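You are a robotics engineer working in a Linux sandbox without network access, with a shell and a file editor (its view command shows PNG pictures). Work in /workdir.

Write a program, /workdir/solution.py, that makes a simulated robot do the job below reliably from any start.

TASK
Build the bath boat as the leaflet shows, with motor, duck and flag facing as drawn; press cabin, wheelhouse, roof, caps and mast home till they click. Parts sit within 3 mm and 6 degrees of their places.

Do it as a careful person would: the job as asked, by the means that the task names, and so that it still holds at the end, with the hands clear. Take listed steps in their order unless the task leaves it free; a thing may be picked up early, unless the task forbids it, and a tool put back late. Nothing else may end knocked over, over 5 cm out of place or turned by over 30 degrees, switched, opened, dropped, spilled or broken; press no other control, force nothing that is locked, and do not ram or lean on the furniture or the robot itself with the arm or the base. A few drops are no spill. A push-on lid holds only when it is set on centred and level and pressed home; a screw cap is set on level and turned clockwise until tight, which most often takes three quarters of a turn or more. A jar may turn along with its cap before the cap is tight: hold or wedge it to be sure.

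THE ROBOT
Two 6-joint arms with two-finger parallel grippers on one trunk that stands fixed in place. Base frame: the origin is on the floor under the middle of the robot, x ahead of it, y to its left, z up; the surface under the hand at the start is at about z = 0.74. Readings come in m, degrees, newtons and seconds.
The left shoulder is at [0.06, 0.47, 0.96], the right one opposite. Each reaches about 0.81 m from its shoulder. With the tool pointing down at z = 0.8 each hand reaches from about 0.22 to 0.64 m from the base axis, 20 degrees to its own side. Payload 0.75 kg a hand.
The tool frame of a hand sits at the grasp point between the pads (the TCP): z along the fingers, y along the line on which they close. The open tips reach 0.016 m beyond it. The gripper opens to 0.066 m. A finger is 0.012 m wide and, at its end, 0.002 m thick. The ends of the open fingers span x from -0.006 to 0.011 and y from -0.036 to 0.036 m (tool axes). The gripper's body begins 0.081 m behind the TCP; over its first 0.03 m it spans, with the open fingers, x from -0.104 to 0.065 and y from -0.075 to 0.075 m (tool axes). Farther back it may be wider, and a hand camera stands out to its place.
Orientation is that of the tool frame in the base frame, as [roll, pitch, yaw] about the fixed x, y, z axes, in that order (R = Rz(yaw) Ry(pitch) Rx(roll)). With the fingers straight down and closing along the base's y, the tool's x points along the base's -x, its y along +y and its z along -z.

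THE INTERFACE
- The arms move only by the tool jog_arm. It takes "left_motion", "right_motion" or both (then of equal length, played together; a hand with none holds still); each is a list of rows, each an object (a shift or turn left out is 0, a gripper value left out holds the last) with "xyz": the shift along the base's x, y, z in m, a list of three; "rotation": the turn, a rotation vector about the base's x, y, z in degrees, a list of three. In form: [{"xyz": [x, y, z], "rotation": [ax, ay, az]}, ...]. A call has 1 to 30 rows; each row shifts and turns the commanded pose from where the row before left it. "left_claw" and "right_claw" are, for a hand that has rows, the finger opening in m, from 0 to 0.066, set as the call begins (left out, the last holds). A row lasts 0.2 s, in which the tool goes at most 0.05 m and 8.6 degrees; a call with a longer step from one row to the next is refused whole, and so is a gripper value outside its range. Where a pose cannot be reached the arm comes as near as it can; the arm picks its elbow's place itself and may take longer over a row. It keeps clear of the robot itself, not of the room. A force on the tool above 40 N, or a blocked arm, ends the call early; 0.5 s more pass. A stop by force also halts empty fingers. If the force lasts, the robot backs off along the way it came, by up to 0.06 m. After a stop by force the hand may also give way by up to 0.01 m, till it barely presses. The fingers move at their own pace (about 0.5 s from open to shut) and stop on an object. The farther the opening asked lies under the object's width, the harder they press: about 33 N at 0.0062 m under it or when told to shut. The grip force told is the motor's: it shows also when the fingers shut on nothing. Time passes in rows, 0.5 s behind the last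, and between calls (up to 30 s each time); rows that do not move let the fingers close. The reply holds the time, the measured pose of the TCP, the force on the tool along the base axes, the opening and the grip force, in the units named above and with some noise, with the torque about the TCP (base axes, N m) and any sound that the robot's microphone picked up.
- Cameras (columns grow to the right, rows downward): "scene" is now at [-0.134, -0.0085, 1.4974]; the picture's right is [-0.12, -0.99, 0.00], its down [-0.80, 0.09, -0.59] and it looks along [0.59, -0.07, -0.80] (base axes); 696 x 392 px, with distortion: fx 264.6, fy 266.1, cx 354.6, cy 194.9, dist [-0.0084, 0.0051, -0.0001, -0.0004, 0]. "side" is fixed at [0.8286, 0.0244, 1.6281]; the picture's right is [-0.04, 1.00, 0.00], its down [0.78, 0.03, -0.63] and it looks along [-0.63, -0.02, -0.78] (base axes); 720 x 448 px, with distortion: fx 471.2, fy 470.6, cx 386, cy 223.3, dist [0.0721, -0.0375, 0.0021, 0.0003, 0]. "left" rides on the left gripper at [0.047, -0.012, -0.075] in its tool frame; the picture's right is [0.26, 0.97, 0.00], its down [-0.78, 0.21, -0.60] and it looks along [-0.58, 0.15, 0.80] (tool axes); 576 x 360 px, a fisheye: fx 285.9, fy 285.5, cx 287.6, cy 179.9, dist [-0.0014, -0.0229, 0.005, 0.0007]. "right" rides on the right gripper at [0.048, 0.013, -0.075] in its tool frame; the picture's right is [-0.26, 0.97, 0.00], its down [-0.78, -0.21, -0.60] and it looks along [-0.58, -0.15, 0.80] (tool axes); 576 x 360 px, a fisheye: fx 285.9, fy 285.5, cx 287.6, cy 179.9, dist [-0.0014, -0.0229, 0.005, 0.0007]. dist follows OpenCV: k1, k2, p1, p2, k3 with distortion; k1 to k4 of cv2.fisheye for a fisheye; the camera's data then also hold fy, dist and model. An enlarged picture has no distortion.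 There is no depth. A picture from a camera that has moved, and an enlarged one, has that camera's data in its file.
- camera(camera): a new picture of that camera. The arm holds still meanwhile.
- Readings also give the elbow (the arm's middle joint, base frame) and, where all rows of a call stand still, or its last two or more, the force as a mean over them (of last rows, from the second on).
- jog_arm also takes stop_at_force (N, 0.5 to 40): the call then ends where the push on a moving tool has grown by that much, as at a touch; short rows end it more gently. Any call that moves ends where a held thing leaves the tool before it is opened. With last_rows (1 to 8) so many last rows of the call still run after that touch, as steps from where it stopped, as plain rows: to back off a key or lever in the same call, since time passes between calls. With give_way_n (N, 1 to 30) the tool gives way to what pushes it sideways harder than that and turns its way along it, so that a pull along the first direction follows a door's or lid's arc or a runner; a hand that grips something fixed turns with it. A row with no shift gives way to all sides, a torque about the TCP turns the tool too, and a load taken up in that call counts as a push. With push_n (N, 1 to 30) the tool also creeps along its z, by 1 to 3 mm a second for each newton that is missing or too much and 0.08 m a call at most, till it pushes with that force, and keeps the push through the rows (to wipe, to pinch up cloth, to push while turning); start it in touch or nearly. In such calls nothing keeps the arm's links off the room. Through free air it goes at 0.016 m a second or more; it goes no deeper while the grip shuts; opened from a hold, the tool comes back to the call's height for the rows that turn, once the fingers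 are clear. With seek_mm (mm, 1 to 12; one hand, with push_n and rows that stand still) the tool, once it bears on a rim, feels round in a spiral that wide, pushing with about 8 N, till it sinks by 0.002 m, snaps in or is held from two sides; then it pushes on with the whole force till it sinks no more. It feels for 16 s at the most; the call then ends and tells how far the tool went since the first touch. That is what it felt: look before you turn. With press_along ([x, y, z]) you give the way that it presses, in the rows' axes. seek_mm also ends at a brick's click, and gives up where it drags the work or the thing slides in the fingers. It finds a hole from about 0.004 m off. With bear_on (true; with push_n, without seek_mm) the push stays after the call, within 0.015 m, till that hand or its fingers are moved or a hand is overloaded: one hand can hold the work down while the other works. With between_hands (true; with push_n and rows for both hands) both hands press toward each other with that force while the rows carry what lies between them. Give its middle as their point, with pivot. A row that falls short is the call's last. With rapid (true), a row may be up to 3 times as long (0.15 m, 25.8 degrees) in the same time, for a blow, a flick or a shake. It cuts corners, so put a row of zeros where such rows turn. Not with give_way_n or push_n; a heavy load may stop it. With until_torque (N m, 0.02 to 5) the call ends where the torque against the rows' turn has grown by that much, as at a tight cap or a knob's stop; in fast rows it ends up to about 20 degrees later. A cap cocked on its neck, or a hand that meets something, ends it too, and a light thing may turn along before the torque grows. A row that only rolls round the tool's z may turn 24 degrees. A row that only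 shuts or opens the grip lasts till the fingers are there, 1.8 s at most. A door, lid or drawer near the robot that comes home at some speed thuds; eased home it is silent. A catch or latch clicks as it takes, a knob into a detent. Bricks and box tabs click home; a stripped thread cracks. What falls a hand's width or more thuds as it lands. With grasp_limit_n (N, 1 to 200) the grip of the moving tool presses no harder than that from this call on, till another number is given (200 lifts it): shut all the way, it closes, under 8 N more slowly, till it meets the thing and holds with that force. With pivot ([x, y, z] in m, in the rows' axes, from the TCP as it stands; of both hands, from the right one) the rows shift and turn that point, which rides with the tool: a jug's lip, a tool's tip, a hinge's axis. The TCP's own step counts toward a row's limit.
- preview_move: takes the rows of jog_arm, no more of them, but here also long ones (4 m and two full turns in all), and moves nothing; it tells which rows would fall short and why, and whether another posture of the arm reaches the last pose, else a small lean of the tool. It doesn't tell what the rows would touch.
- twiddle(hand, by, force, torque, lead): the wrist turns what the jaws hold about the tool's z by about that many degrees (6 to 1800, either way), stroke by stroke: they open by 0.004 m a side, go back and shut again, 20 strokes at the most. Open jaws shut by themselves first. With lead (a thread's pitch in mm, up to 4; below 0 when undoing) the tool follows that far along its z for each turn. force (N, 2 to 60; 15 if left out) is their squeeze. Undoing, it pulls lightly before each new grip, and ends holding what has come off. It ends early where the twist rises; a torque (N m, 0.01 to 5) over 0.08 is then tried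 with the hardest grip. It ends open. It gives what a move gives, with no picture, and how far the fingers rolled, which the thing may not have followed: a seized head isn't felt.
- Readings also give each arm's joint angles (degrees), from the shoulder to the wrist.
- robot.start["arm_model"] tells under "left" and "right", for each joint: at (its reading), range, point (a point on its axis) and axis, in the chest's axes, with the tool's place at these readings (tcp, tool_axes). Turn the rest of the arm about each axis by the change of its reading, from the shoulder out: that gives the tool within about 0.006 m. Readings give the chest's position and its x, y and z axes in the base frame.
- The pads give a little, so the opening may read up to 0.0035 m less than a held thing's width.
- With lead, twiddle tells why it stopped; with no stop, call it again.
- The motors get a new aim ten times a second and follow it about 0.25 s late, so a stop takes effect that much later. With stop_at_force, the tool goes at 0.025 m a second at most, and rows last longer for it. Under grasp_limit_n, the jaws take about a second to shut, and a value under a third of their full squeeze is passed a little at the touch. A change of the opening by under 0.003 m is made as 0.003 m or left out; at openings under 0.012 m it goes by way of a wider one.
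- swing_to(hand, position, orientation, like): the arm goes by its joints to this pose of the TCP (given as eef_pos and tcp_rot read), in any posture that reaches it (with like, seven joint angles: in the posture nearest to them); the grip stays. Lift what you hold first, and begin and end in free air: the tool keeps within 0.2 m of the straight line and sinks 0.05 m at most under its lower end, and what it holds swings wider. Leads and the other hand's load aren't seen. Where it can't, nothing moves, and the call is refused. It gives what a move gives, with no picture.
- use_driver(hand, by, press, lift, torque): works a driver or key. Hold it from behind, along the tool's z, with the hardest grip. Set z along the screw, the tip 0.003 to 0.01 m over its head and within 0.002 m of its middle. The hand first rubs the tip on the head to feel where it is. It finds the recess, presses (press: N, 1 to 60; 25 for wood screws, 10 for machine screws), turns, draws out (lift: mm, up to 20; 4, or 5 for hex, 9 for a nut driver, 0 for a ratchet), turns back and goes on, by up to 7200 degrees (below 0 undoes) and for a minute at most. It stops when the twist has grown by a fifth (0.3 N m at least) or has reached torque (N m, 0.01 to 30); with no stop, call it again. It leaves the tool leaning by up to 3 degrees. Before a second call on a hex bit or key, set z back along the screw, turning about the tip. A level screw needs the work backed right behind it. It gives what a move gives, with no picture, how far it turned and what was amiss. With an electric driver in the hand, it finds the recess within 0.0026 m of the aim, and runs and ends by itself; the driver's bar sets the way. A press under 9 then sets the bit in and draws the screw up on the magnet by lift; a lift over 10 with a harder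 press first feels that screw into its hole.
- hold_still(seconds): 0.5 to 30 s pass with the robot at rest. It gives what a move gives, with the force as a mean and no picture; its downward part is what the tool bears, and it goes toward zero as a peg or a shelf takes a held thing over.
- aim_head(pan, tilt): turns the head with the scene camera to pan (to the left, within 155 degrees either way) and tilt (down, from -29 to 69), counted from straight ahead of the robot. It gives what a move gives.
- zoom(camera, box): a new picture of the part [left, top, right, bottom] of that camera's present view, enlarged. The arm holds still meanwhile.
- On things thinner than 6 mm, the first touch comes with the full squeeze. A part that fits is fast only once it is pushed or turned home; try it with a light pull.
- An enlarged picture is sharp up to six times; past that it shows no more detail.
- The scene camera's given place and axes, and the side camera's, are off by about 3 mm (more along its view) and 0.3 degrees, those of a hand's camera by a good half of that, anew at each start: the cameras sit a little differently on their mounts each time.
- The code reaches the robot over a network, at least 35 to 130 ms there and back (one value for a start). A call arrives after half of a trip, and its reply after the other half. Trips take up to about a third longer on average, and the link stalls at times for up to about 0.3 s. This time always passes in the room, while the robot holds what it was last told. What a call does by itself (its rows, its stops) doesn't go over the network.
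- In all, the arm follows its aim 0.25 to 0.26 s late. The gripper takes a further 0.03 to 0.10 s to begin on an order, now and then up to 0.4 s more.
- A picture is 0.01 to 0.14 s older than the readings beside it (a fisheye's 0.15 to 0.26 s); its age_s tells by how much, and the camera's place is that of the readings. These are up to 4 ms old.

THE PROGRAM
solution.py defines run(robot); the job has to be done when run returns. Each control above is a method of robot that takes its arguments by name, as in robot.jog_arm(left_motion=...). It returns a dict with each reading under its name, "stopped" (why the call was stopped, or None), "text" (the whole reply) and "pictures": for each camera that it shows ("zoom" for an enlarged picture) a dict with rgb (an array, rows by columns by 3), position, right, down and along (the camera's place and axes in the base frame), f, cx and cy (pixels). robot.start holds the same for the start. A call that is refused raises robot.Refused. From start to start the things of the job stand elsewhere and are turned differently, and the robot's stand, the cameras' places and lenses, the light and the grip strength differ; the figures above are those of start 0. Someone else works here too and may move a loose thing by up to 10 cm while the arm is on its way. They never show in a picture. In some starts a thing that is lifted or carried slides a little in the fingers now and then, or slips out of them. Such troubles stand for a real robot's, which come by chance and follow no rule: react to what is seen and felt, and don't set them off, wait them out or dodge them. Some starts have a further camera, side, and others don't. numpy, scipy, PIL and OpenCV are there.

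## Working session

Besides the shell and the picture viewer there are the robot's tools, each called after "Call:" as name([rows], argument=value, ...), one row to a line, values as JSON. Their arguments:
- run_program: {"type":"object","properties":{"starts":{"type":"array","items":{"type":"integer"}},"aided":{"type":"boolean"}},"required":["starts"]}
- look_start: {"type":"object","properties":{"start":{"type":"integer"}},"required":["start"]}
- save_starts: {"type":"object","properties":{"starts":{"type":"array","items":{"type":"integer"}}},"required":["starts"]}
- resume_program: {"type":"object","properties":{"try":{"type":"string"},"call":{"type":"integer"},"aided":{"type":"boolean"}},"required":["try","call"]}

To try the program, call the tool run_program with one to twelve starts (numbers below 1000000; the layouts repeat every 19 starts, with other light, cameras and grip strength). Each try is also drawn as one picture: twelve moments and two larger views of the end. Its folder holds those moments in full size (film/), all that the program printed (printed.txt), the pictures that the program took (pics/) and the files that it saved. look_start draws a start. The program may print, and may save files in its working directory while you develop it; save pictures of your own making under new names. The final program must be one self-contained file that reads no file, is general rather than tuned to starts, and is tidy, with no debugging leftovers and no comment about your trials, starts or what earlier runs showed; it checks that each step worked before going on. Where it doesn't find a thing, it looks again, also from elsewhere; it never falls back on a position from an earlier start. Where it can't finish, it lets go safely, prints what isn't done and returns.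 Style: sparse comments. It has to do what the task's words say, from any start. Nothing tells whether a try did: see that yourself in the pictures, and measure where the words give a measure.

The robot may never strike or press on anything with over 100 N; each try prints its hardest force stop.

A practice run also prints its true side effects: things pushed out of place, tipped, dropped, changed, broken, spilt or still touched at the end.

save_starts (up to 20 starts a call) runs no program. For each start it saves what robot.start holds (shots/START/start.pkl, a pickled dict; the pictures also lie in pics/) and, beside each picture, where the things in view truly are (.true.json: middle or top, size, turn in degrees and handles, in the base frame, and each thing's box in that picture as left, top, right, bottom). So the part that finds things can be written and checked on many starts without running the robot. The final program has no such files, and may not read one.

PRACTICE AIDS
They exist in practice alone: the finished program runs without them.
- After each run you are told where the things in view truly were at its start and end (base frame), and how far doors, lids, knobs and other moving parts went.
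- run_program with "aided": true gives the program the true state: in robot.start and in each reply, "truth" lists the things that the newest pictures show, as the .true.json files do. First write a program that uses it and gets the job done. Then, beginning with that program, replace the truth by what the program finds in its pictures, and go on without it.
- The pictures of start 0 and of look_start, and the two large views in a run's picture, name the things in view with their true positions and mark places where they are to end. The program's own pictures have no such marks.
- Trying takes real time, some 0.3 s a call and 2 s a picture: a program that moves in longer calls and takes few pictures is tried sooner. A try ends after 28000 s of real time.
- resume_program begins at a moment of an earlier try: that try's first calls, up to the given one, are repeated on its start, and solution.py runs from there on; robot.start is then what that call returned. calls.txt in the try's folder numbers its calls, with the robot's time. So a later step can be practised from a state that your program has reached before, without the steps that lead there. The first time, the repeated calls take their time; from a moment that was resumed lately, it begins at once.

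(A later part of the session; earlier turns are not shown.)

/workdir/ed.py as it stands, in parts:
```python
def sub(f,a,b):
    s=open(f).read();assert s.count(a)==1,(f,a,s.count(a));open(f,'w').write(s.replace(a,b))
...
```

```bash
cd /workdir; ls; wc -l src/*.py; cat src/o_eyes.py
```

```text
an1.py
an2.py
an3.py
an4.py
an5.py
arm1.pkl
arm1.py
armfit.py
bias.py
calib0.py
calib1.py
ck.py
col0.py
col1.py
ctl.py
ctl2.py
ctl3.py
ctl4.py
ctl5.py
ctl6.py
ctl7.py
det1.py
dev.py
ds.py
duck.py
ed.py
eng.py
exp
fingfit.py
fitall.py
fmask.py
fr.py
fr2.py
hooks.py
hooks_names.py
hull0.pkl
hullmove.py
inhand.py
jolt.py
jumps.py
kin0.py
lg.sh
lk.py
mc.log
mc.pkl
mc.py
mk.sh
mont.py
moved.py
ov.py
par.json
parfit.py
parts0.pkl
pics
pk.py
pl.py
plan1.py
plot.py
refine.py
rev.py
runs
sa.log
sa.pkl
sagr.py
sb.log
sb.pkl
sc.py
sc2.py
seats.py
shots
showtrue.py
sm.py
snd.py
sol_020.py
sol_029.py
sol_030.py
solution.py
src
src_v1
src_v2
src_v3
src_v4
src_v5
start0
sw.py
sw2.py
sw3.py
sw4.py
sw5.py
t.png
t.py
t2.png
tri.py
trk.py
trk2.py
truthlib.py
tw.py
twins.py
why2.py
why3.py
   103 src/a_math.py
   109 src/b_shape.py
    59 src/c_colour.py
   273 src/c_parts.py
   204 src/d_view.py
   112 src/e_fit.py
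   152 src/f_find.py
    54 src/k_kin.py
   138 src/l_belief.py
   274 src/m_plan.py
   214 src/n_arm.py
   406 src/o_eyes.py
   506 src/p_job.py
  2604 total


# ---------------------------------------------------------------- keeping track of the things

SEARCH_ORDER = (HULL, DECK, WHEEL, CABIN, ROOF, MOTOR, CAP, CAP, RING, DUCK, MAST, WHEELHOUSE, FUNNEL, FUNNEL, BALLAST)


def model_doubt(sight, size):
    """How far a fit may be off for the shapes being a little wrong: most along the line of sight."""
    along, shape = np.outer(unit(sight), unit(sight)), 0.12 * MM / size
    shift = (0.1 * MM + 0.001 * norm(sight)) ** 2 * np.eye(3) + (norm(sight) * (0.002 + shape)) ** 2 * along
    return block_diag(shift, (0.1 * DEG + shape) ** 2 * np.eye(3))


def in_line(view, body, others):
    """Those of the others that may hide part of a body."""
    eye = view.T[:3, 3]
    sight, size = middle(*body) - eye, body[0].radius
    hiding = []
    for shape, T in others:
        other = middle(shape, T) - eye
        cones = sum(math.asin(min(1, r / norm(v))) for r, v in ((size, sight), (shape.radius, other)))
        if shape in FINGERS.values() or (angle(sight, other) < cones and norm(other) - shape.radius < norm(sight) + size):
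            hiding.append((shape, T))
    return hiding


def visible_share(view, bodies, hiding):
    uv, z = view.project(apply(bodies[0][1], surface(bodies[0][0], 6)))
    inside = float((view.holds(uv) & (z > 0.02)).mean())
    if inside < 0.03:
        return 0.0
    alone, amid = (len(Drawing(view, bodies + others, len(bodies), 40).inside(9999)[0]) for others in ([], hiding))
    return inside * amid / max(alone, 1)


def support(body, views, standing):
    """How well a body suits all the pictures that would show it; each comes with the fingers that are in it."""
    merits = []
    for view, fingers in views:
        others = in_line(view, body, standing + fingers)
        if (not fingers or norm(middle(*body) - view.T[:3, 3]) < 0.4) and visible_share(view, [body], others) > 0.6:
            guess = best_shift(view.reduced(1.5), [body], others, 12)[1][0][1]
            fit = Fit(view, [body], doubts(6, 3, 5, 8), others, 6, guess)
            merits.append(fit.edges + PAINT_WEIGHT * min(fit.paint, 0.5) - 0.4)
    return sum(merits) / (len(merits) + 1) - 0.1 * (not merits)


def convincing(fit):
    return fit.length >= 30 and fit.edges > 0.3 and (fit.score > 0.36 or fit.edges > 0.35)


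def refuted(fit):
    return fit.length >= 30 and fit.edges < (0.24 if fit.paint < -0.8 else 0.15)


class Bench:
    """The two arms and the things on the table, as far as the cameras have shown them."""

    def __init__(self, robot):
        self.robot, self.belief = robot, Belief()
        self.arms = [Arm(robot, self.belief, name) for name in ("left", "right")]
        self.things = [Thing(self.belief, kind) for kind in SEARCH_ORDER]
        self.hull, self.furniture, self.boards = self.things[0], [(STAND, np.eye(4))], []
        self.caution, self.given_up, self.uneasy = 20, [], False

    @property
    def fixtures(self):
        return self.furniture + [board.body for board in self.boards]

    def bodies(self, *without):
        held = [arm.held for arm in self.arms]
        return self.fixtures + [t.body for t in self.things if t.placed and t not in without and t not in held]

    def relief(self, *without):
        return Relief(self.bodies(*without))

    def group(self, thing):
        """A thing and all that is built firmly onto it; the deck has play on its posts."""
        firm = [t for t in self.things if t.parent is thing and t.built and t.kind is not DECK]
        return [thing] + [member for t in firm for member in self.group(t)]

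    def inside(self, P):
        return self.between_boards.find_simplex(P[..., :2]) >= 0

    def park(self, arm):
        if not arm.parked:
            goal = pose([0.25, 0.46 * arm.side, 1.08], DOWN)
            arm.fly(goal, self.relief() if self.boards else Relief([(STAND, np.eye(4)), (UNSEEN, np.eye(4))]), self.caution)
            arm.parked = True

    def fly(self, arm, goal, descent=0.0):
        self.park(self.arms[arm is self.arms[0]])
        arm.fly(goal, self.relief(), self.caution, descent)

    def overview(self, pan=0):
        """A sharp picture of the table from the head, with the arms out of the way."""
        for arm in self.arms:
            self.park(arm)
        self.robot.aim_head(pan=pan, tilt=52)
        whole = View(self.robot.camera(camera="scene")["pictures"]["scene"])
        uv = whole.project(np.array(list(itertools.product((0.18, 0.72), (-0.62, 0.62), (0.74, 0.8)))))[0]
        tile = whole.size // 6
        low, high = np.maximum(uv.min(0), 0), np.minimum(uv.max(0), whole.size) - tile
        xs, ys = (np.linspace(a, b, math.ceil((b - a) / (n - 3)) + 1).astype(int) for a, b, n in zip(low, high, tile))
        boxes = [[int(v) for v in (x, y, x + tile[0], y + tile[1])] for y in ys for x in xs]
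        return View(stitched([self.robot.zoom(camera="scene", box=box)["pictures"]["zoom"] for box in boxes]))

    def survey(self):
        for pan in (0, 12, -12):
            view = self.overview(pan)
            self.search(view, self.hull, region(0.17, 0.56, -0.62, 0.62))
            fits = [find(view, kind, self.bodies(), region(0.17, 0.5, *sorted((0.1 * side, 0.55 * side))), 3)
                    for kind, side in zip(BOARDS, (1, -1))]
            if all(found and found[0].edges > 0.2 for found in fits):
                break
        else:
            raise Trouble("the parts boards are not in sight")
        for kind, (fit, *_) in zip(BOARDS, fits):
            self.boards.append(Thing(self.belief, kind))
            self.boards[-1].reset(pose([*fit.T[:2, 3], TABLE], rz(heading(fit.T))), doubts(4, 0.1, 0.02, 1))
        self.centre = np.mean([board.T[:3, 3] for board in self.boards], 0)
        self.between_boards = Delaunay(np.vstack([apply(board.T, board.shape.convex)[:, :2] for board in self.boards]))
        for kind, offset in ((LEAFLET, (0.3, 0, 0)), (TRAY, (0.29, 0.4, 0)), (TRAY, (0.29, -0.4, 0))):
            T = fit_near(view, kind, self.centre + offset, self.bodies()).T
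            self.furniture.append((kind.shape, pose([*T[:2, 3], TABLE], rz(heading(T)))))
        for thing in self.things:
            if not thing.known:
                self.search(view, thing, self.near_boards(0.0))
        self.tour(view, 0.03)

    def near_boards(self, more):
        x, y, _ = self.centre
        return region(max(0.17, x - 0.14 - more), x + 0.21 + more, y - 0.53 - more, y + 0.53 + more)

    def sought(self, thing):
        """What to look for, which is a thing with all that it carries, and the other things that stand about."""
        kind, load = thing.kind, [t for t in self.things if t.rides_on(thing)]
        if load:
            kind = Kind(kind.name, merged([(t.shape, inv(thing.T) @ t.T) for t in [thing, *load]]), kind.paint, kind.grips)
        return kind, [t.body for t in self.things if t.known and t is not thing and t not in load]

    def search(self, view, thing, allowed):
        kind, standing = self.sought(thing)
        fingers = [finger.body for arm in self.arms for finger in arm.fingers]
        for fit in find(view, kind, self.fixtures + standing + fingers, allowed, wrong=thing.wrong)[:1]:
            if fit.score > 0.4 and fit.edges > 0.25:
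                self.put_at(thing, fit.T)

    def weigh(self, views, thing, allowed):
        """Puts a thing where several pictures agree best that it is."""
        kind, standing = self.sought(thing)
        poses = [fit.T for view, fingers in views
                 for fit in find(view, kind, self.fixtures + standing + fingers, allowed)[:3] if fit.edges > 0.25]
        if thing.known:
            poses = [thing.T] + [T for T in poses if norm(middle(thing.shape, T) - thing.middle) > 0.015]
        supports = [support((kind.shape, T), views, standing + self.furniture[:1])
                    - 0.08 * mistakes(kind.shape, T, thing.wrong) for T in poses]
        if poses and max(supports) > (max(supports[0] + 0.03, 0) if thing.known else -0.05):
            self.put_at(thing, poses[np.argmax(supports)])

    def put_at(self, thing, T):
        if thing is self.hull:
            thing.reset(pose([*T[:2, 3], TABLE], rz(heading(T))), doubts(5, 3, 0.5, 3))
        else:
            thing.reset(T, doubts(5, 4, 6, 6))
        thing.known = thing.placed = True
        thing.rested = thing.sure = False
        thing.facing = 0.0
        self.rest(thing)

    def lose(self, thing):
        if not thing.sure:
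            thing.wrong.append(thing.middle)
        thing.hand_over(None)
        thing.known = False

    def rest(self, thing):
        """Takes in that a loose thing touches the ground and does not sink into it."""
        if thing.parent:
            return
        margin = 0.001
        if self.boards:
            H = min(self.boards, key=lambda board: norm(board.middle - thing.middle)).relative_to(thing)[:2]
            margin += math.sqrt(np.diag(H @ self.belief.P @ H.T).max())
        if not thing.rested:
            self.settle(thing, margin)
        points = apply(thing.T, thing.shape.convex)
        sunk = (ground(points, self.fixtures, -2 * margin) - points[:, 2]).max()
        if sunk > 0.0012:
            thing.loosen(doubts(0.3, 0.5, 1, 0) * (sunk / MM) ** 2)
            self.belief.observe(thing.relative_to(None)[2:3], np.array([sunk]), [0.3 * MM])

    def settle(self, thing, margin):
        """A thing lies flat where it can; else its lowest point is on the ground. Boards' edges are known within margin."""
        T, H, P = thing.T, thing.relative_to(None), self.belief.P
        points = apply(T, thing.shape.convex)
        heights = np.array([ground(points, self.fixtures, grown) for grown in (-margin, margin)])
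        flat = levelled(thing.kind, -T[2, :3])
        upright = abs(flat[2]) > 0.5
        axes = np.array([unit(np.cross(T[:3, 2], EZ))] if thing.kind.rolls and not upright else [EX, EY])
        turn = axes @ rotvec(align(T[:3, :3] @ flat, -EZ))
        wobble = math.sqrt(np.diag(axes @ H[3:] @ P @ H[3:].T @ axes.T).max())
        even = np.ptp(heights) == 0 or thing is self.hull
        lies_flat = norm(turn) < 15 * DEG if even else norm(turn) < 2.5 * DEG and wobble < 1.2 * DEG
        if lies_flat and (upright or thing.kind not in (DUCK, MAST)):
            height = TABLE if thing is self.hull else heights.max()
            rise = height + ((thing.shape.convex - thing.shape.middle) @ flat).max() - thing.middle[2]
            rows, residual = np.vstack([H[2], axes @ H[3:]]), np.r_[rise, turn]
            spread = np.array([0.25 * MM] + [0.1 * DEG + 0.1 * MM / thing.shape.radius] * len(axes))
        elif even or (wobble < 2 * DEG and norm(turn) > 4 * DEG):
            k = points[:, 2].argmin()
            if np.ptp(heights[:, k]) > 0 and points[k, 2] > TABLE + 0.004:
                return
            rows = (lever(points[k] - thing.middle) @ H)[2:3]
            residual, spread = heights[:1, k] - points[k, 2], np.array([0.5 * MM + wobble * thing.shape.radius / 2])
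        else:
            return
        if np.all(residual ** 2 < 12 * (np.diag(rows @ P @ rows.T) + 4 * spread ** 2)):
            self.belief.observe(rows, residual, spread)
            thing.rested = len(rows) > 1 or wobble < DEG

    def track(self, view, camera, group, hiding, beat=0.0):
        """Fits a rigid group to a hand's picture and, if that convinces, takes it into the belief."""
        rough = None
        while True:
            view.T, bodies = camera.T, [t.body for t in group]
            others = in_line(view, bodies[0], [t.body for t in hiding])
            centre = middle(*bodies[0])
            H = lever(centre) @ (group[0].jacobian() - camera.jacobian())
            doubt = H @ self.belief.P @ H.T + model_doubt(centre - view.T[:3, 3], bodies[0][0].radius)
            outline = Drawing(view, bodies + others, len(bodies), 60).outline(60)
            if len(outline.P) < 12:
                return rough
            J = sensitivity(view, *outline.locate(view), centre)
            reach, guess = 6 if rough else 2.5 * math.sqrt(np.percentile(((J @ doubt) * J).sum(1), 80)), None
            if reach > 16:
                small = view.reduced(min(reach / 16, 8))
                guess = best_shift(small, bodies, others, 18)[1][0][1]
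                reach = min(reach, 4 * view.f / small.f + 6)
            fit = Fit(view, bodies, doubt, others, max(reach, 6), guess)
            fit.taken = convincing(fit) and fit.edges > beat and fit.change @ fit.prior @ fit.change < 60
            if not fit.taken:
                return rough or fit
            final = rough or (guess is None and norm(fit.change[:3]) < 2 * MM and norm(fit.change[3:]) < 2 * DEG)
            self.belief.absorb(H, doubt, fit, final)
            if final:
                return fit
            rough = fit

    def hiding(self, arm, group):
        elsewhere = [other.held for other in self.arms if other is not arm]
        return arm.fingers + [t for t in self.things if t.known and t not in group + elsewhere]

    def look(self, arm, *focus):
        """Takes a picture with a hand's camera and follows up the things in it. Returns those that were recognised."""
        self.view = view = arm.photo()
        eye, seen = view.T[:3, 3], []
        if not arm.held and arm.width > 0.06 and self.caution:
            self.track(view, arm.camera, arm.fingers, [])
        near = [t for t in self.things if t.known and norm(t.middle - eye) < 0.3 + t.shape.radius
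                and (t in focus or not t.parent or (t.kind is DECK and t.built))]
        for thing in sorted(near, key=lambda t: (t.parent is not None, t in focus and t is not self.hull,
                                                 -t.shape.radius / norm(t.middle - eye))):
            if thing.known and self.follow_up(view, arm, thing, thing in focus):
                seen.append(thing)
                self.rest(thing)
        for board in self.boards if seen and self.caution else ():
            if norm(board.middle - eye) < 0.35:
                self.track(view, arm.camera, [board], self.hiding(arm, []))
        for thing in seen:
            self.rest(thing)
        return seen

    def follow_up(self, view, arm, thing, wanted):
        """Brings a thing's pose up to date; one that is plainly not there counts as lost."""
        view.T, group = arm.camera.T, self.group(thing)
        hiding = self.hiding(arm, group)
        share = visible_share(view, [t.body for t in group], in_line(view, thing.body, [t.body for t in hiding]))
        fit = share > (0.04 if wanted or thing is self.hull else 0.5) and self.track(view, arm.camera, group, hiding)
        if not fit:
            return False
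        plain = share > (0.25 if wanted or thing is self.hull else 0.75)
        if not fit.taken and (wanted or (plain and (refuted(fit) or convincing(fit)))):
            fit = self.find_again(view, arm, thing, fit) or fit
        thing.doubted = plain and not fit.taken and refuted(fit)
        if thing.doubted and not thing.built and thing is not arm.held:
            self.lose(thing)
        if fit.taken and share > 0.7 and not thing.built:
            if not thing.sure or (wanted and not (thing is arm.held and thing.kind is MAST)):
                self.check_twins(view, arm, thing, fit.others)
            if thing.kind is DUCK:
                self.check_facing(view, arm, thing, fit.others)
        return fit.taken

    def find_again(self, view, arm, thing, first):
        """Looks more widely round the place where a thing was expected."""
        group, held = self.group(thing), thing is arm.held
        hiding, beat = self.hiding(arm, group), 0.0 if convincing(first) else first.edges + 0.08
        if thing is self.hull:
            strays = [] if held else [doubts(6, 0.3, 0.3, 3), doubts(20, 0.3, 0.3, 10)]
        elif held:
            strays = [np.diag(np.square([4 * MM, MM, 4 * MM, 4 * DEG, 14 * DEG, 4 * DEG]))]
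        else:
            strays = [doubts(1.5, 0.5, 0.5, 3) if thing.built else doubts(4, 3, 5, 8)]
        for doubt in strays:
            before = self.belief.P.copy()
            thing.loosen(doubt)
            fit = self.track(view, arm.camera, group, hiding, beat)
            if fit and fit.taken:
                thing.rested = False
                return fit
            self.belief.P = before
        if thing is self.hull or thing.built:
            return None
        view.T, others = arm.camera.T, [t.body for t in hiding]
        if held:
            fit = fit_in_hand(view, thing.body, arm.tool.T, first.others)
            if convincing(fit) and fit.edges > first.edges + 0.12:
                return self.turn_to(view, arm, thing, fit.T)
        else:
            fit = fit_near(view, thing.kind, thing.middle, self.fixtures + others)
            if fit.edges > max(0.4, beat) and fit.score > 0.5 and apart(thing.shape, fit.T, others):
                self.put_at(thing, fit.T)
                return self.track(view, arm.camera, group, hiding)
        return None

    def turn_to(self, view, arm, thing, T):
        thing.local, thing.rested = thing.local @ inv(thing.T) @ T, False
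        thing.loosen(doubts(1.5, 1.5, 4, 8))
        return self.track(view, arm.camera, [thing], self.hiding(arm, [thing]))

    def check_twins(self, view, arm, thing, others):
        """Tries the poses that look nearly the same, and lying flat where a thing seems to lean."""
        view.T, doubt, kind = arm.camera.T, doubts(1.5, 1.5, 4, 12), thing.kind
        fit = Fit(view, [thing.body], doubt, others, 6)
        rivals, down = [fit.T @ turn for turn in kind.twins], -thing.T[2, :3]
        if not thing.parent and angle(levelled(kind, down), down) > 3 * DEG:
            flat = thing.T @ about(thing.shape.middle / MM, align(levelled(kind, down), down))
            rivals.append(grounded(view, thing.shape, flat, self.fixtures))
        best = best_of(view, fit, rivals, doubt, 0.06 if thing.sure else 0.02)
        if best is not fit:
            self.turn_to(view, arm, thing, best.T)
        thing.sure = thing.sure or norm(thing.middle - view.T[:3, 3]) < 0.2

    def check_facing(self, view, arm, duck, others):
        """The beak is small and often hidden, so what the pictures say of it is added up."""
        view.T = arm.camera.T
        duck.facing = 0.9 * duck.facing + beak_evidence(view, duck.T, others)
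        best = duck.facing.argmax()
        if duck.facing[best] > duck.facing[[-1, 0, 1]].max() + 0.02:
            duck.facing = np.roll(duck.facing, -best)
            self.turn_to(view, arm, duck, duck.T @ DUCK_TURNS[best])

    def vantage(self, arm, target, away, turn=None):
        """A pose from which a hand's camera sees a spot from so far away, and what it costs."""
        yaws = np.arange(0, 360, 15) * DEG
        sight = apply(arm.mount, away * unit([0, -0.12, 1]))
        T = np.array([pose(target - rz(yaw) @ DOWN @ sight, rz(yaw) @ DOWN) for yaw in yaws])
        cost = posture_cost(arm.tool, T) + (0 if turn is None else 1 - np.cos(yaws - turn))
        cost[self.relief().clearance(placed(T, arm.points(WIDE)), 15 + self.caution)[0] < (15 + self.caution) * MM] = np.inf
        return T[cost.argmin()], cost.min()

    def tour(self, overview, more):
        """Each hand looks over its side of the table, which tells how it truly sits and settles doubtful things."""
        spots = ((0.0, 0.0, 1.0), (0.1, 0.2, 2.6), (0.1, 0.42, 0.8), (-0.04, 0.4, -1.2), (-0.04, 0.2, 0.0))
        views, seen = [(overview, [])], []
        for arm, (x, y, turn) in itertools.product(self.arms, spots):
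            target = self.centre + [x, y * arm.side, 0] if y or not self.hull.known else self.hull.middle
            T, cost = self.vantage(arm, target, 0.27, -turn * arm.side)
            if np.isfinite(cost) and not arm.held:
                self.fly(arm, T)
                arm.grip(WIDE)
                seen += self.look(arm)
                self.view.T = arm.camera.T
                views.append((self.view, [finger.body for finger in arm.fingers]))
        for thing in self.things:
            if not (thing.known and (thing.parent or thing.sure or (seen.count(thing) > 1 and not thing.wrong))):
                self.weigh(views, thing, self.near_boards(more))

    def review(self, view):
        """Loose parts that the head's picture does not show at their places count as lost."""
        standing = [t for t in self.things if t.known and not any(t is arm.held for arm in self.arms)]
        for thing in standing:
            if not thing.parent and thing is not self.hull:
                others = in_line(view, thing.body, [t.body for t in standing if t is not thing]) + self.furniture[:1]
                guess = best_shift(view.reduced(1.5), [thing.body], others, 12)[1][0][1]
                fit = Fit(view, [thing.body], doubts(8, 2, 3, 4), others, 6, guess)
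                if fit.score < 0.36 and visible_share(view, [thing.body], others) > 0.6:
                    self.lose(thing)

    def locate(self, *wanted):
        """Looks for lost things from the head and, where one of the wanted stays in doubt, with the hands."""
        if self.uneasy or any(not t.known and (t in wanted or t not in self.given_up) for t in self.things):
            view, self.uneasy = self.overview(), False
            self.review(view)
            lost = [t for t in self.things if not t.known]
            for thing in lost:
                self.search(view, thing, self.near_boards(0.1))
            if any(t in lost and (t.wrong or not t.known) for t in wanted):
                self.tour(view, 0.1)
        self.given_up = [t for t in self.things if not t.known]
        for thing in wanted:
            if not thing.known:
                thing.wrong = []
                raise Trouble(f"the {thing.name} is not in sight")
```

```bash
cd /workdir; cat src/p_job.py
```

```text
# ---------------------------------------------------------------- building

SLANT = 0.2
PECKS = [np.zeros(3)] * 2 + [r * MM * rz(a * DEG)[:, 0] for r, turn in ((0.9, 0), (1.7, 45)) for a in np.add((0, 180, 90, 270), turn)]


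class Placing:
    """A held part on its way to a pose on the table or, riding with the mate, to a seat."""

    def __init__(self, part, move, seat=None, mate=None):
        self.part, self.move, self.arm, self.seat, self.mate = part, move, move.arm, seat, mate
        self.entry, self.clear = (seat.entry, seat.clear) if seat else (0.0, 0.0)
        self.local = inv(mate.T) @ move.goal if mate else move.goal
        shape, up = part.shape, self.local[2, :3]
        self.lead = shape.middle + up * ((shape.convex - shape.middle) @ up).min() * (part.kind is not WHEEL)
        self.aside = np.zeros(3)

    @property
    def goal(self):
        return self.mate.T @ self.local if self.mate else self.local

    @property
    def offset(self):
        return apply(self.part.T, self.lead) - apply(self.goal, self.lead)

    @property
    def height(self):
        return self.offset[2]

    @property
    def tilt(self):
        return angle(self.part.T[2, :3], self.goal[2, :3])

    @property
    def point(self):
        return apply(self.part.local, self.lead)

    def aim(self, height):
        """The way down slants inward while there is room, so that shoulder and elbow never have to turn back."""
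        slant = SLANT * np.clip(height - self.clear - 0.002, 0, 0.03) * self.arm.outward(self.goal)
        return shifted(self.goal, self.aside + slant + height * EZ) @ inv(self.part.local), self.point


class Builder(Bench):
    def __init__(self, robot):
        super().__init__(robot)
        self.move = self.hold = self.moored = None
        self.shunned, self.side_of_view = [], 0.0

    def the(self, kind):
        return next(t for t in self.things if t.kind is kind)

    def misfit(self, part, seat):
        """Shift and turn from the nearest right place to a part, in the mate's axes."""
        goal = min((seat.local @ fit for fit in part.kind.fits), key=lambda T: norm(gap(T, inv(self.the(seat.mate).T) @ part.T)[3:]))
        here = inv(self.the(seat.mate).T) @ part.T
        turn = gap(goal, here)[3:]
        if len(part.kind.fits) >= 24:
            turn = rotvec(align(goal[:3, 2], here[:3, 2]))
        return np.r_[middle(part.shape, here) - middle(part.shape, goal), turn]

    def stops(self, part, seat, relief, all_ways):
        kind, now = part.kind, levelled(part.kind, -part.T[2, :3])
        downs = [] if kind is MAST else [kind.rests[0]]
        if abs(now[2]) < 0.5:
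            downs.append(now)
        if all_ways:
            downs += [levelled(kind, down) for down in kind.rests[1:]]
        spots = free_spots(self.arms, relief, self.inside, min(kind.shape.radius, 0.05), 2 if all_ways else 4)
        stops = [resting(kind.shape, down, a * DEG, spot) for spot in spots for a in range(0, 360, 30) for down in downs]
        if kind is MAST:
            stops += [self.the(seat.mate).T @ seat.local @ pose(R=rz(a * DEG)) for a in range(15, 360, 15)]
        return stops

    def next_move(self, part, seat):
        relief = self.relief(part)
        goals = [self.the(seat.mate).T @ seat.local @ fit for fit in part.kind.fits]
        best = None
        for effort in range(1 if self.sits(part, seat) else 3 if self.hold else 4):
            relief.care = 0.5 if effort == 3 else 1.0
            stops = self.stops(part, seat, relief, effort > 1) if effort else ()
            best = plan(self.arms, part.kind, part.T, goals, relief, stops, seat.entry, True, 0.0, self.hold, self.shunned)
            if best and (effort or best.cost < EXTRA_MOVE + 0.5):
                break
        return best

    def way_in(self, part, move, relief):
        """The direction from which the open fingers can reach a grasp."""
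        T = part.T @ move.grasp
        ways = [unit(EZ - T[:3, 1] * T[2, 1]), -T[:3, 2]]
        play = (move.opening - move.width) / 2

        def bumps(way):
            poses = np.array([shifted(T, way * d) for d in (0.006, 0.014, 0.024, 0.036)])
            room = room_cost(relief, move.arm.side, poses, np.full(4, move.width), np.full(4, play))
            return np.isinf(room).sum() + sum(not Grasps.clear(part.kind, inv(part.T) @ P, move.width, play) for P in poses)

        return min(ways, key=bumps)

    def over(self, arm, T, relief, width, least):
        """The pose raised until the hand, opened so wide, is clear of all things."""
        clearance = relief.clearance(placed(T[None], arm.points(width)), 8)[0][0]
        return shifted(T, EZ * max(least, 0.012 - clearance))

    def check(self, arm, thing):
        """Looks at a thing; one that was never recognised from close by is searched for once more."""
        seen = thing in self.look(arm, thing)
        if not (seen or thing.sure or thing.parent or thing.wrong):
            self.lose(thing)
        if not thing.known:
            raise Trouble(f"the {thing.name} is not where it was")

    def revisit(self, thing):
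        """Looks at a thing afresh from close by, each time from another side."""
        self.side_of_view += 2.4
        views = [(*self.vantage(arm, thing.middle, 0.18, self.side_of_view), arm) for arm in self.arms]
        T, cost, arm = min(views, key=lambda view: view[1])
        if np.isinf(cost):
            return self.lose(thing)
        self.fly(arm, T)
        thing.loosen(doubts(2, 2, 4, 4))
        thing.sure = thing.rested = False
        self.check(arm, thing)

    def pick(self, part, move):
        """Takes hold of a part, unless it turns out to lie otherwise than planned for."""
        arm, planned = move.arm, part.T
        way = self.way_in(part, move, self.relief(part))

        def grasp(back):
            return shifted(part.T @ move.grasp, way * back + 0.5 * SLANT * back * arm.outward(part.T))

        def as_planned():
            self.check(arm, part)
            return norm(middle(part.shape, planned) - part.middle) < 0.005 and norm(gap(planned, part.T)[3:]) < 8 * DEG

        self.fly(arm, self.over(arm, grasp(0.035), self.relief(), WIDE, 0.005), 0.015)
        if arm.width < WIDE - 0.002:
            arm.grip(WIDE)
        if not part.parent and part is not self.hull:
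            part.loosen(doubts(1, 2, 3, 3))
            part.rested = False
        if not as_planned():
            return False
        planned = part.T
        arm.steer(grasp(0.032), move.pinch)
        arm.grip(move.opening)
        arm.steer(grasp(0.022), move.pinch)
        if not as_planned():
            return False
        arm.reach(grasp(0.014), move.pinch, (0.6, 2, 1.2), 3)
        arm.steer(grasp(0.005), move.pinch, 0.005)
        arm.steer(grasp(0.0), move.pinch, 0.003, slack=(0.5, 0.35, 1.2))
        if not arm.landed:
            arm.reach(grasp(0.0), move.pinch, (0.8, 0.6, 1.5), 2)
        if arm.miss(grasp(0.0), move.pinch, arm.tool.q)[0][2] > -0.0035:
            arm.grip(0)
        if not -0.0045 < arm.width - move.width < 0.002:
            self.shunned.append(move)
            arm.grip(move.opening)
            arm.steer(shifted(arm.tool.T, way * 0.035))
            part.loosen(doubts(3, 1, 5, 10))
            self.uneasy = True
            raise Trouble(f"the fingers missed the {part.name}")
        self.grasped(part, move)
        return True

    def grasped(self, part, move):
        """Takes in that the closed fingers have centred the part and squared it up."""
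        arm = move.arm
        part.hand_over(arm.tool)
        part.loosen(np.diag(np.square([0.6 * MM, 2 * MM, 0.6 * MM, 4 * DEG, 2 * DEG, 4 * DEG])))
        centre, axis = apply(move.grasp, move.pinch), move.grasp[:3, 1]
        if part.kind.rolls and abs(axis[2]) < 0.5:
            axis = unit(part.local[1, :3] * [1, 1, 0])
            centre = centre * [0, 0, 1]
        H = np.zeros((3, len(self.belief.P)))
        H[:, part.slot] = np.vstack([lever(apply(part.local, centre) - apply(part.local, part.pivot))[1], np.eye(6)[[3, 5]]])
        turn = rotvec(align(part.local[:3, :3] @ axis, EY))
        self.belief.observe(H, np.r_[-apply(part.local, centre)[1], turn[[0, 2]]], [0.3 * MM, DEG, DEG])
        arm.held, self.hold = part, move
        part.rested = part.built = part.doubted = False

    def lift(self, arm, height):
        start = arm.tool.T
        for up in np.linspace(0.006, height, math.ceil(height / 0.025) + 1):
            arm.steer(shifted(start, up * EZ), pace=0.004 if up < 0.01 else 0.008, slack=(0.5, 1.5, 1.5))

    def inspect(self, arm, part, mate=None):
        """Looks at a part and at all that bears its mate."""
        bearers = [t for t in self.things if mate and (t is mate or (t.kind in (HULL, DECK) and mate.rides_on(t)))]
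        self.look(arm, part, *bearers)
        if mate and not self.hull.known:
            raise Trouble("the boat has moved")

    def watch(self, placing):
        part, move = placing.part, placing.move
        part.loosen(doubts(0.4, 0.4, 1, 1))
        self.inspect(move.arm, part, placing.mate)
        slid = gap(move.grasp, inv(part.local))
        if norm(apply(part.local @ move.grasp, move.pinch) - move.pinch) > 0.005 or norm(slid[3:]) > 10 * DEG:
            raise Trouble(f"the {part.name} has slid in the fingers")
        if part.doubted and placing.seat and len(self.shunned) < 3:
            self.shunned.append(move)
            raise Trouble(f"the {part.name} hangs askew in the fingers")

    def approach(self, placing):
        arm, entry = placing.arm, placing.entry
        self.fly(arm, placing.aim(entry + 0.03)[0], 0.015)
        for stages in ((), (0.021, 0.014), (0.009, 0.005)) if placing.seat else ((), (0.02, 0.012)):
            for above in stages:
                arm.steer(*placing.aim(entry + above))
            self.watch(placing)
            if norm(placing.goal[:3, 3] - placing.move.goal[:3, 3]) > 0.012:
                raise Trouble("the boat has shifted")

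    def set_down(self, part, move):
        placing = Placing(part, move)
        self.approach(placing)
        self.lower(placing, 0.0008)
        self.release(placing)

    def insert(self, part, move, seat):
        """Brings the held part into its seat and, unless it is to be taken out again, pushes it home."""
        arm, placing = move.arm, Placing(part, move, seat, self.the(seat.mate))
        arm.clicked, clicks = False, seat.clicks and move.final
        if norm(placing.offset) > 0.005:
            self.approach(placing)
            self.engage(placing)
            self.lower(placing, 0.0008 if move.final else 0.003)
            self.dragged(placing)
        if move.final and (clicks or placing.height > 0.0018) and not arm.clicked:
            part.loosen(doubts(0.5, 0.5, 2, 1))
            self.watch(placing)
            if part.kind is MAST:
                self.face(placing)
            if norm(placing.offset[:2]) < 0.0025 and placing.tilt < 4 * DEG:
                self.push_home(placing, clicks)
            elif clicks or placing.height > 0.005:
                self.withdraw(placing, "is not square in its seat")
        if placing.height > (0.003 if clicks else 0.008 if part.kind is WHEEL else 0.006) and not arm.clicked:
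            self.withdraw(placing, "does not go in")
        self.release(placing)
        part.snapped = arm.clicked

    def face(self, placing):
        """Turns a part in its round seat until it points the right way."""
        for _ in range(3):
            turn = heading(inv(placing.part.T) @ placing.goal)
            if abs(turn) < 2 * DEG:
                return
            placing.arm.steer(placing.part.T @ pose(R=rz(turn)) @ inv(placing.part.local), placing.point, touching=True)
            self.jostled(placing.mate, 1.5)
            self.watch(placing)

    def withdraw(self, placing, why):
        self.shunned.append(placing.move)
        self.lift(placing.arm, max(0.01, placing.entry + 0.015 - placing.height))
        self.hull.loosen(doubts(2, 0, 0, 1))
        raise Trouble(f"the {placing.part.name} {why}")

    def engage(self, placing):
        """Dips the part into its seat; where it lands on the rim, it looks and tries again, later a little aside."""
        arm, entry, caught = placing.arm, placing.entry, placing.seat.caught

        def engaged():
            return placing.height < caught or arm.clicked

        for attempt, placing.aside in enumerate(PECKS):
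            arm.steer(*placing.aim(entry + 0.0025))
            arm.reach(*placing.aim(entry + 0.0015), tries=3)
            arm.steer(*placing.aim(caught - 0.0017), 0.0025, True)
            for deeper in (0.003, 0.0055):
                if not engaged() and arm.force[2] < 9:
                    self.sink(placing, caught - deeper)
            for radius in (0.0015, 0.003) if self.may_shake(placing, attempt) else ():
                if not engaged():
                    arm.shake(placing.point, radius)
                if not engaged():
                    self.sink(placing, caught - 0.003)
            if engaged():
                return
            arm.steer(*placing.aim(entry + 0.012), 0.004)
            arm.steer(*placing.aim(entry + 0.006))
            self.jostled(placing.mate, 0.7)
            placing.part.loosen(doubts(0.3, 0.3, 2, 0.5))
            self.watch(placing)
        self.withdraw(placing, "does not find its seat")

    def may_shake(self, placing, attempt):
        """Shaking helps a part in, but it may turn the duck on its peg."""
        return not self.the(DUCK).built or placing.mate is self.hull or attempt >= 6

    def sink(self, placing, height):
        placing.arm.steer(*placing.aim(height), 0.004, True, (0.7, 0.4, 0.8))

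    def lower(self, placing, enough):
        """Goes down step by step, the harder the more it sticks, until the part is low enough or sinks no more."""
        arm, stalls, deeper = placing.arm, 0, 0.0
        while placing.height > enough and not (placing.seat and arm.clicked):
            before = placing.height
            height = before - 0.012 if before > 0.016 else 0.003 if before > 0.006 else enough - 0.0008
            self.sink(placing, height - deeper)
            deeper = np.clip(deeper + 0.7 * (placing.height - height), 0, 0.007) if placing.seat else 0.0
            if before - placing.height < 0.001:
                stalls += 1
                if placing.height < 0.003 or stalls == (3 if placing.seat else 2):
                    return
                if placing.seat and not self.the(DUCK).built:
                    arm.shake(placing.point, 0.002)

    def jostled(self, mate, mm):
        self.hull.loosen(doubts(mm, 0, 0, 0.6 * mm))
        for deck in self.things:
            if deck.kind is DECK and deck.built:
                deck.loosen(doubts(0.5, 0, 0, 1.5 if mate.kind in (DECK, WHEELHOUSE) else 0.7))

    def dragged(self, placing):
        """The boat is light, so it follows a part that is in its seat."""
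        offset = placing.offset * [1, 1, 0]
        self.hull.local = shifted(self.hull.local, offset)
        self.jostled(placing.mate, 1 + 0.6 * norm(offset) / MM)
        placing.aside = np.zeros(3)

    def push_home(self, placing, clicks):
        """Pushes harder step by step until the part has clicked or, if it has no click, is down."""
        arm = placing.arm
        for force in (10, 16, 21, 26, 30, 32, 34, 34) if clicks else (8, 12, 16, 20, 24):
            if arm.clicked or (placing.height < 0.001 and not clicks):
                break
            arm.press(force)
        arm.press(3)
        self.dragged(placing)

    def release(self, placing):
        arm, part, move = placing.arm, placing.part, placing.move
        arm.grip(move.opening)
        arm.held = self.hold = None
        if placing.seat:
            spin = heading(inv(placing.goal) @ part.T) * part.kind.rolls
            rise = max(0.5, 0.7 * placing.height / MM)
            part.reset(placing.goal @ pose(R=rz(spin)), doubts(0.6, rise, 1 + rise, 2.5), placing.mate)
        else:
            part.hand_over(None)
            part.loosen(doubts(1.5, 1 + abs(placing.height) / MM, 5, 3))
            self.rest(part)
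        move.grasp = inv(part.T) @ arm.tool.T
        way = self.way_in(part, move, self.relief(part))
        start = arm.tool.T
        arm.steer(shifted(start, way * 0.008), move.pinch, 0.004, slack=(0.5, 1.5, 1.5))
        arm.steer(shifted(start, way * 0.03), move.pinch, slack=(0.5, 1.5, 1.5))
        clear = self.over(arm, arm.tool.T, self.relief(), WIDE, 0.0)
        if clear[2, 3] > arm.tool.T[2, 3] + 0.006:
            arm.steer(clear, pace=0.015, slack=(1, 1.5, 1.5))
        arm.grip(WIDE)
        self.inspect(arm, part, placing.mate)

    def let_go(self):
        """Sets the held part down on a free spot, much as it hangs in the hand."""
        move = copy.copy(self.hold)
        arm, part = move.arm, move.arm.held
        down = -part.T[2, :3]
        if angle(levelled(part.kind, down), down) < 20 * DEG:
            down = levelled(part.kind, down)
        relief = self.relief()
        spots = free_spots([arm], relief, self.inside, min(part.shape.radius, 0.05))
        goals = np.array([part.T] + [resting(part.shape, down, a * DEG, spot) for spot in spots for a in range(0, 360, 30)])
        hands = goals @ inv(part.local)
        short = np.maximum(0.002 - relief.clearance(placed(hands, arm.points(move.opening)), 3)[0], 0)
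        cost = posture_cost(arm.tool, hands) + 400 * short
        cost[0] = 100
        best = cost.argmin()
        move.goal, move.grasp = shifted(goals[best], max(0.0, short[best] - 0.002) * EZ), inv(part.local)
        self.set_down(part, move)

    def recover(self):
        """After trouble: a stopped hand goes up a little, and a part that has left the fingers counts as lost."""
        for arm in self.arms:
            with contextlib.suppress(Trouble):
                if arm.stopped and not arm.parked:
                    self.uneasy = True
                    self.shunned += [self.move] if self.move else []
                    arm.follow([arm.tool.q])
                    arm.follow(arm.column(arm.tool.T, arm.tool.T[2, 3] + 0.02, 0, arm.tool.q), 0.006)
            if arm.held:
                with contextlib.suppress(Trouble):
                    arm.grip(0)
                if arm.width < max(self.hold.width - 0.006, 0.0012):
                    self.lose(arm.held)
                    arm.held.placed = False
                    arm.held = self.hold = None

    def tow(self, relief):
        """Slides the boat nearer by its mast socket or its stern. Tells whether there is a way to."""
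        goals, gains = slides(self.hull.T, relief)
        self.move = move = goals and plan(self.arms, TOWED_HULL, self.hull.T, goals, self.relief(self.hull),
                                               goal_costs=-30 * gains, shunned=self.shunned)
        if move and self.pick(self.hull, move):
            start, way = move.arm.tool.T, (move.goal - self.hull.T)[:3, 3] * [1, 1, 0]
            with contextlib.suppress(Trouble):
                for share in np.linspace(0, 1, int(norm(way) / 0.02) + 2)[1:]:
                    move.arm.steer(shifted(start, share * way + 0.001 * EZ), move.pinch, slack=(1, 0.5, 1))
            self.release(Placing(self.hull, move))
        return bool(move)

    def berth(self):
        """Brings the hull to where both arms can work on it; it is lifted only while it is empty."""
        for _ in range(8):
            try:
                self.locate(self.hull)
                load = [t for t in self.things if t.rides_on(self.hull)]
                relief = self.relief(self.hull, *load)
                parts = [(t.kind, t.T if t.placed else self.hull.T) for t in self.things]
                poses, costs, stay = berths(self.arms, self.hull.T, parts, relief, self.inside)
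                if stay[0] and not self.hold:
                    break
                self.move = move = not load and plan(self.arms, HULL, self.hull.T, poses[~stay], relief,
                                                     goal_costs=costs[~stay], hold=self.hold, shunned=self.shunned)
                if move and (self.hold or self.pick(self.hull, move)):
                    self.lift(move.arm, 0.02)
                    self.set_down(self.hull, move)
                    break
                if self.hold:
                    self.let_go()
                elif not move and not self.tow(relief):
                    break
            except Trouble:
                self.recover()
        self.moored = self.hull.middle

    def sits(self, part, seat):
        off = self.misfit(part, seat)
        return part.parent is self.the(seat.mate) and norm(off[:2]) < 0.0025 and abs(off[2]) < 0.003 and norm(off[3:]) < 4.5 * DEG

    def advance(self, part, seat):
        """One move of a part toward its seat. Tells whether it was the one that should bring it home."""
        if not self.hold and norm(self.hull.middle - self.moored) > 0.04:
            self.berth()
        self.locate(part, self.hull)
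        move = None if self.hold and part.doubted else self.next_move(part, seat)
        if not move and self.hold:
            self.let_go()
            return False
        if not move:
            self.revisit(part)
            raise Trouble(f"no way to take the {part.name} to its place")
        self.move = move
        if not self.hold:
            seated, only_press = part.parent is not None, move.final and self.sits(part, seat)
            if not self.pick(part, move):
                return False
            if not only_press:
                self.lift(move.arm, seat.entry + 0.012 if seated else 0.02)
        if norm((self.the(seat.mate).T @ seat.local)[:3, 3] - move.goal[:3, 3]) < 0.04:
            self.insert(part, move, seat)
        else:
            self.set_down(part, move)
        return move.final

    def install(self, seat):
        self.move, self.shunned, presses, reason = None, [], 0, "it does not sit right"
        for _ in range(10):
            part = min((t for t in self.things if t.kind is seat.kind and not t.built),
                       key=lambda t: (not t.parent, not t.known, norm(t.middle - self.hull.middle)))
            try:
                if self.advance(part, seat) and (part.snapped or self.sits(part, seat)):
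                    presses += 1
                    if part.snapped or not seat.clicks or (presses > 1 and self.misfit(part, seat)[2] < 0.0008):
                        part.built = True
                        return
                    reason = "it does not click"
            except Trouble as trouble:
                reason = str(trouble)
                self.recover()
        raise Trouble(f"the {seat.kind.name} is not in place ({reason})")

    def build(self):
        self.survey()
        self.caution = 0
        self.berth()
        for seat in STEPS:
            self.install(seat)

    def finish(self):
        """Leaves both hands empty and clear."""
        for _ in range(3):
            try:
                if self.hold:
                    self.let_go()
                for arm in self.arms:
                    self.park(arm)
                return
            except Trouble:
                self.recover()


def run(robot):
    builder = Builder(robot)
    try:
        builder.build()
    except Trouble as trouble:
        left = [thing.name for thing in builder.things[1:] if not thing.built]
        print(f"The boat is not finished: {trouble}. Not fitted: {', '.join(left)}.")
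    builder.finish()
```

```bash
cd /workdir; cp -r src src_v6; python3 - <<'E'
from ed import sub
sub('src/o_eyes.py', "    return sum(merits) / (len(merits) + 1) - 0.1 * (not merits)\n", "    return (sum(merits) - 0.12) / (len(merits) + 1)\n")
sub('src/o_eyes.py', "(max(supports[0] + 0.03, 0) if thing.known else -0.05)", "(max(supports[0] + 0.03, -0.02) if thing.known else -0.08)")
E
cat ed.py; grep -n "0.12) / (len" src/o_eyes.py; cat src/a_math.py; cat sw5.py; awk 'length>130{print FILENAME": "FNR": "length}' src/*.py
```

```text
def sub(f,a,b):
    s=open(f).read();assert s.count(a)==1,(f,a,s.count(a));open(f,'w').write(s.replace(a,b))
def between(f,a,b,new):
    s=open(f).read();i=s.index(a);j=s.index(b,i+1) if b else len(s);open(f,'w').write(s[:i]+new+s[j:])
46:    return (sum(merits) - 0.12) / (len(merits) + 1)
import contextlib
import copy
import functools
import itertools
import math
import re

import cv2
import numpy as np
from scipy.linalg import block_diag
from scipy.ndimage import gaussian_filter
from scipy.spatial import ConvexHull, Delaunay, cKDTree
from scipy.spatial.transform import Rotation

MM = 0.001
DEG = math.pi / 180
EX, EY, EZ = np.eye(3)


def unit(v):
    v = np.asarray(v, float)
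    return v / np.maximum(np.linalg.norm(v, axis=-1, keepdims=True), 1e-12)


def rot(v):
    return cv2.Rodrigues(np.asarray(v, float).reshape(3, 1).copy())[0]


def rotvec(R):
    return Rotation.from_matrix(R).as_rotvec()


def rx(a):
    c, s = math.cos(a), math.sin(a)
    return np.array([[1, 0, 0], [0, c, -s], [0, s, c]])


def ry(a):
    c, s = math.cos(a), math.sin(a)
    return np.array([[c, 0, s], [0, 1, 0], [-s, 0, c]])


def rz(a):
    c, s = math.cos(a), math.sin(a)
    return np.array([[c, -s, 0], [s, c, 0], [0, 0, 1]])


def pose(p=(0, 0, 0), R=None):
    T = np.eye(4)
    T[:3, 3] = p
    if R is not None:
        T[:3, :3] = R
    return T


def inv(T):
    return pose(-T[:3, :3].T @ T[:3, 3], T[:3, :3].T)


def apply(T, P):
    return P @ T[:3, :3].T + T[:3, 3]


def shifted(T, d):
    return pose(T[:3, 3] + d, T[:3, :3])


def gap(A, B):
    """Shift and turn that take pose A to pose B."""
    return np.r_[B[:3, 3] - A[:3, 3], rotvec(B[:3, :3] @ A[:3, :3].T)]


def moved(T, d):
    return pose(T[:3, 3] + d[:3], rot(d[3:]) @ T[:3, :3])


def norm(v):
    return float(np.linalg.norm(v))


def angle(a, b):
    return math.acos(float(np.clip(unit(a) @ unit(b), -1, 1)))


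def wrap(a):
    return (a + math.pi) % (2 * math.pi) - math.pi


def heading(T):
    return math.atan2(T[1, 0], T[0, 0])


def align(a, b):
    """Smallest rotation that takes direction a to direction b."""
    axis = np.cross(unit(a), unit(b))
    if norm(axis) < 1e-9:
        axis = np.cross(a, EX if abs(unit(a)[0]) < 0.9 else EY)
    return rot(unit(axis) * angle(a, b))


def skew(v):
    return np.array([[0, -v[2], v[1]], [v[2], 0, -v[0]], [-v[1], v[0], 0]])

from sc import *
for run in sys.argv[1:]:
    run=run.replace('runs/','')
    b=fix(load(run,0)); _,d=hand(run,10)
    for t,(n,T,k,_) in zip(b.things,d['things']): t.local=T; t.known=k
    views=[(overview(run),[])]; truth=[]
    for n in range(1,11):
        v,d=hand(run,n); views.append((v,[(FINGERS[s],d['tool']@pose(s*d['width']/2*EY)) for s in (1,-1)])); truth+=d['truth'] or []
    t=b.things[14]; c=[u['centre'] for u in truth if u['name']=='ballast weight'][0]
    kind,standing=b.sought(t); rows=[]
    for i,(view,fingers) in enumerate(views):
        for k,fit in enumerate(find(view,kind,b.fixtures+standing+fingers,b.near_boards(.03))[:3]):
            if fit.edges>.25:
                body=(kind.shape,fit.T); merits=[]
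                for v,fg in views:
                    others = in_line(v, body, standing + b.furniture[:1] + fg)
                    if (not fg or norm(middle(*body) - v.T[:3, 3]) < 0.4) and visible_share(v, [body], others) > 0.6:
                        guess = best_shift(v.reduced(1.5), [body], others, 12)[1][0][1]
                        f = Fit(v, [body], doubts(6, 3, 5, 8), others, 6, guess)
                        merits.append(f.edges + PAINT_WEIGHT * min(f.paint, 0.5) - 0.4)
                rows.append((sum(merits)/(len(merits)+1)-.1*(not merits),norm(middle(*body)-c)<.02,i,k,middle(*body),np.array(merits)))
    rows.sort(key=lambda r:-r[0]); print(run)
    for tr in (True,False):
        for r in [r for r in rows if r[1]==tr][:2]: print('  ',f'{r[0]:.3f}',*r[1:])
src/c_parts.py: 248: 139
src/p_job.py: 6: 134
src/p_job.py: 57: 133
```

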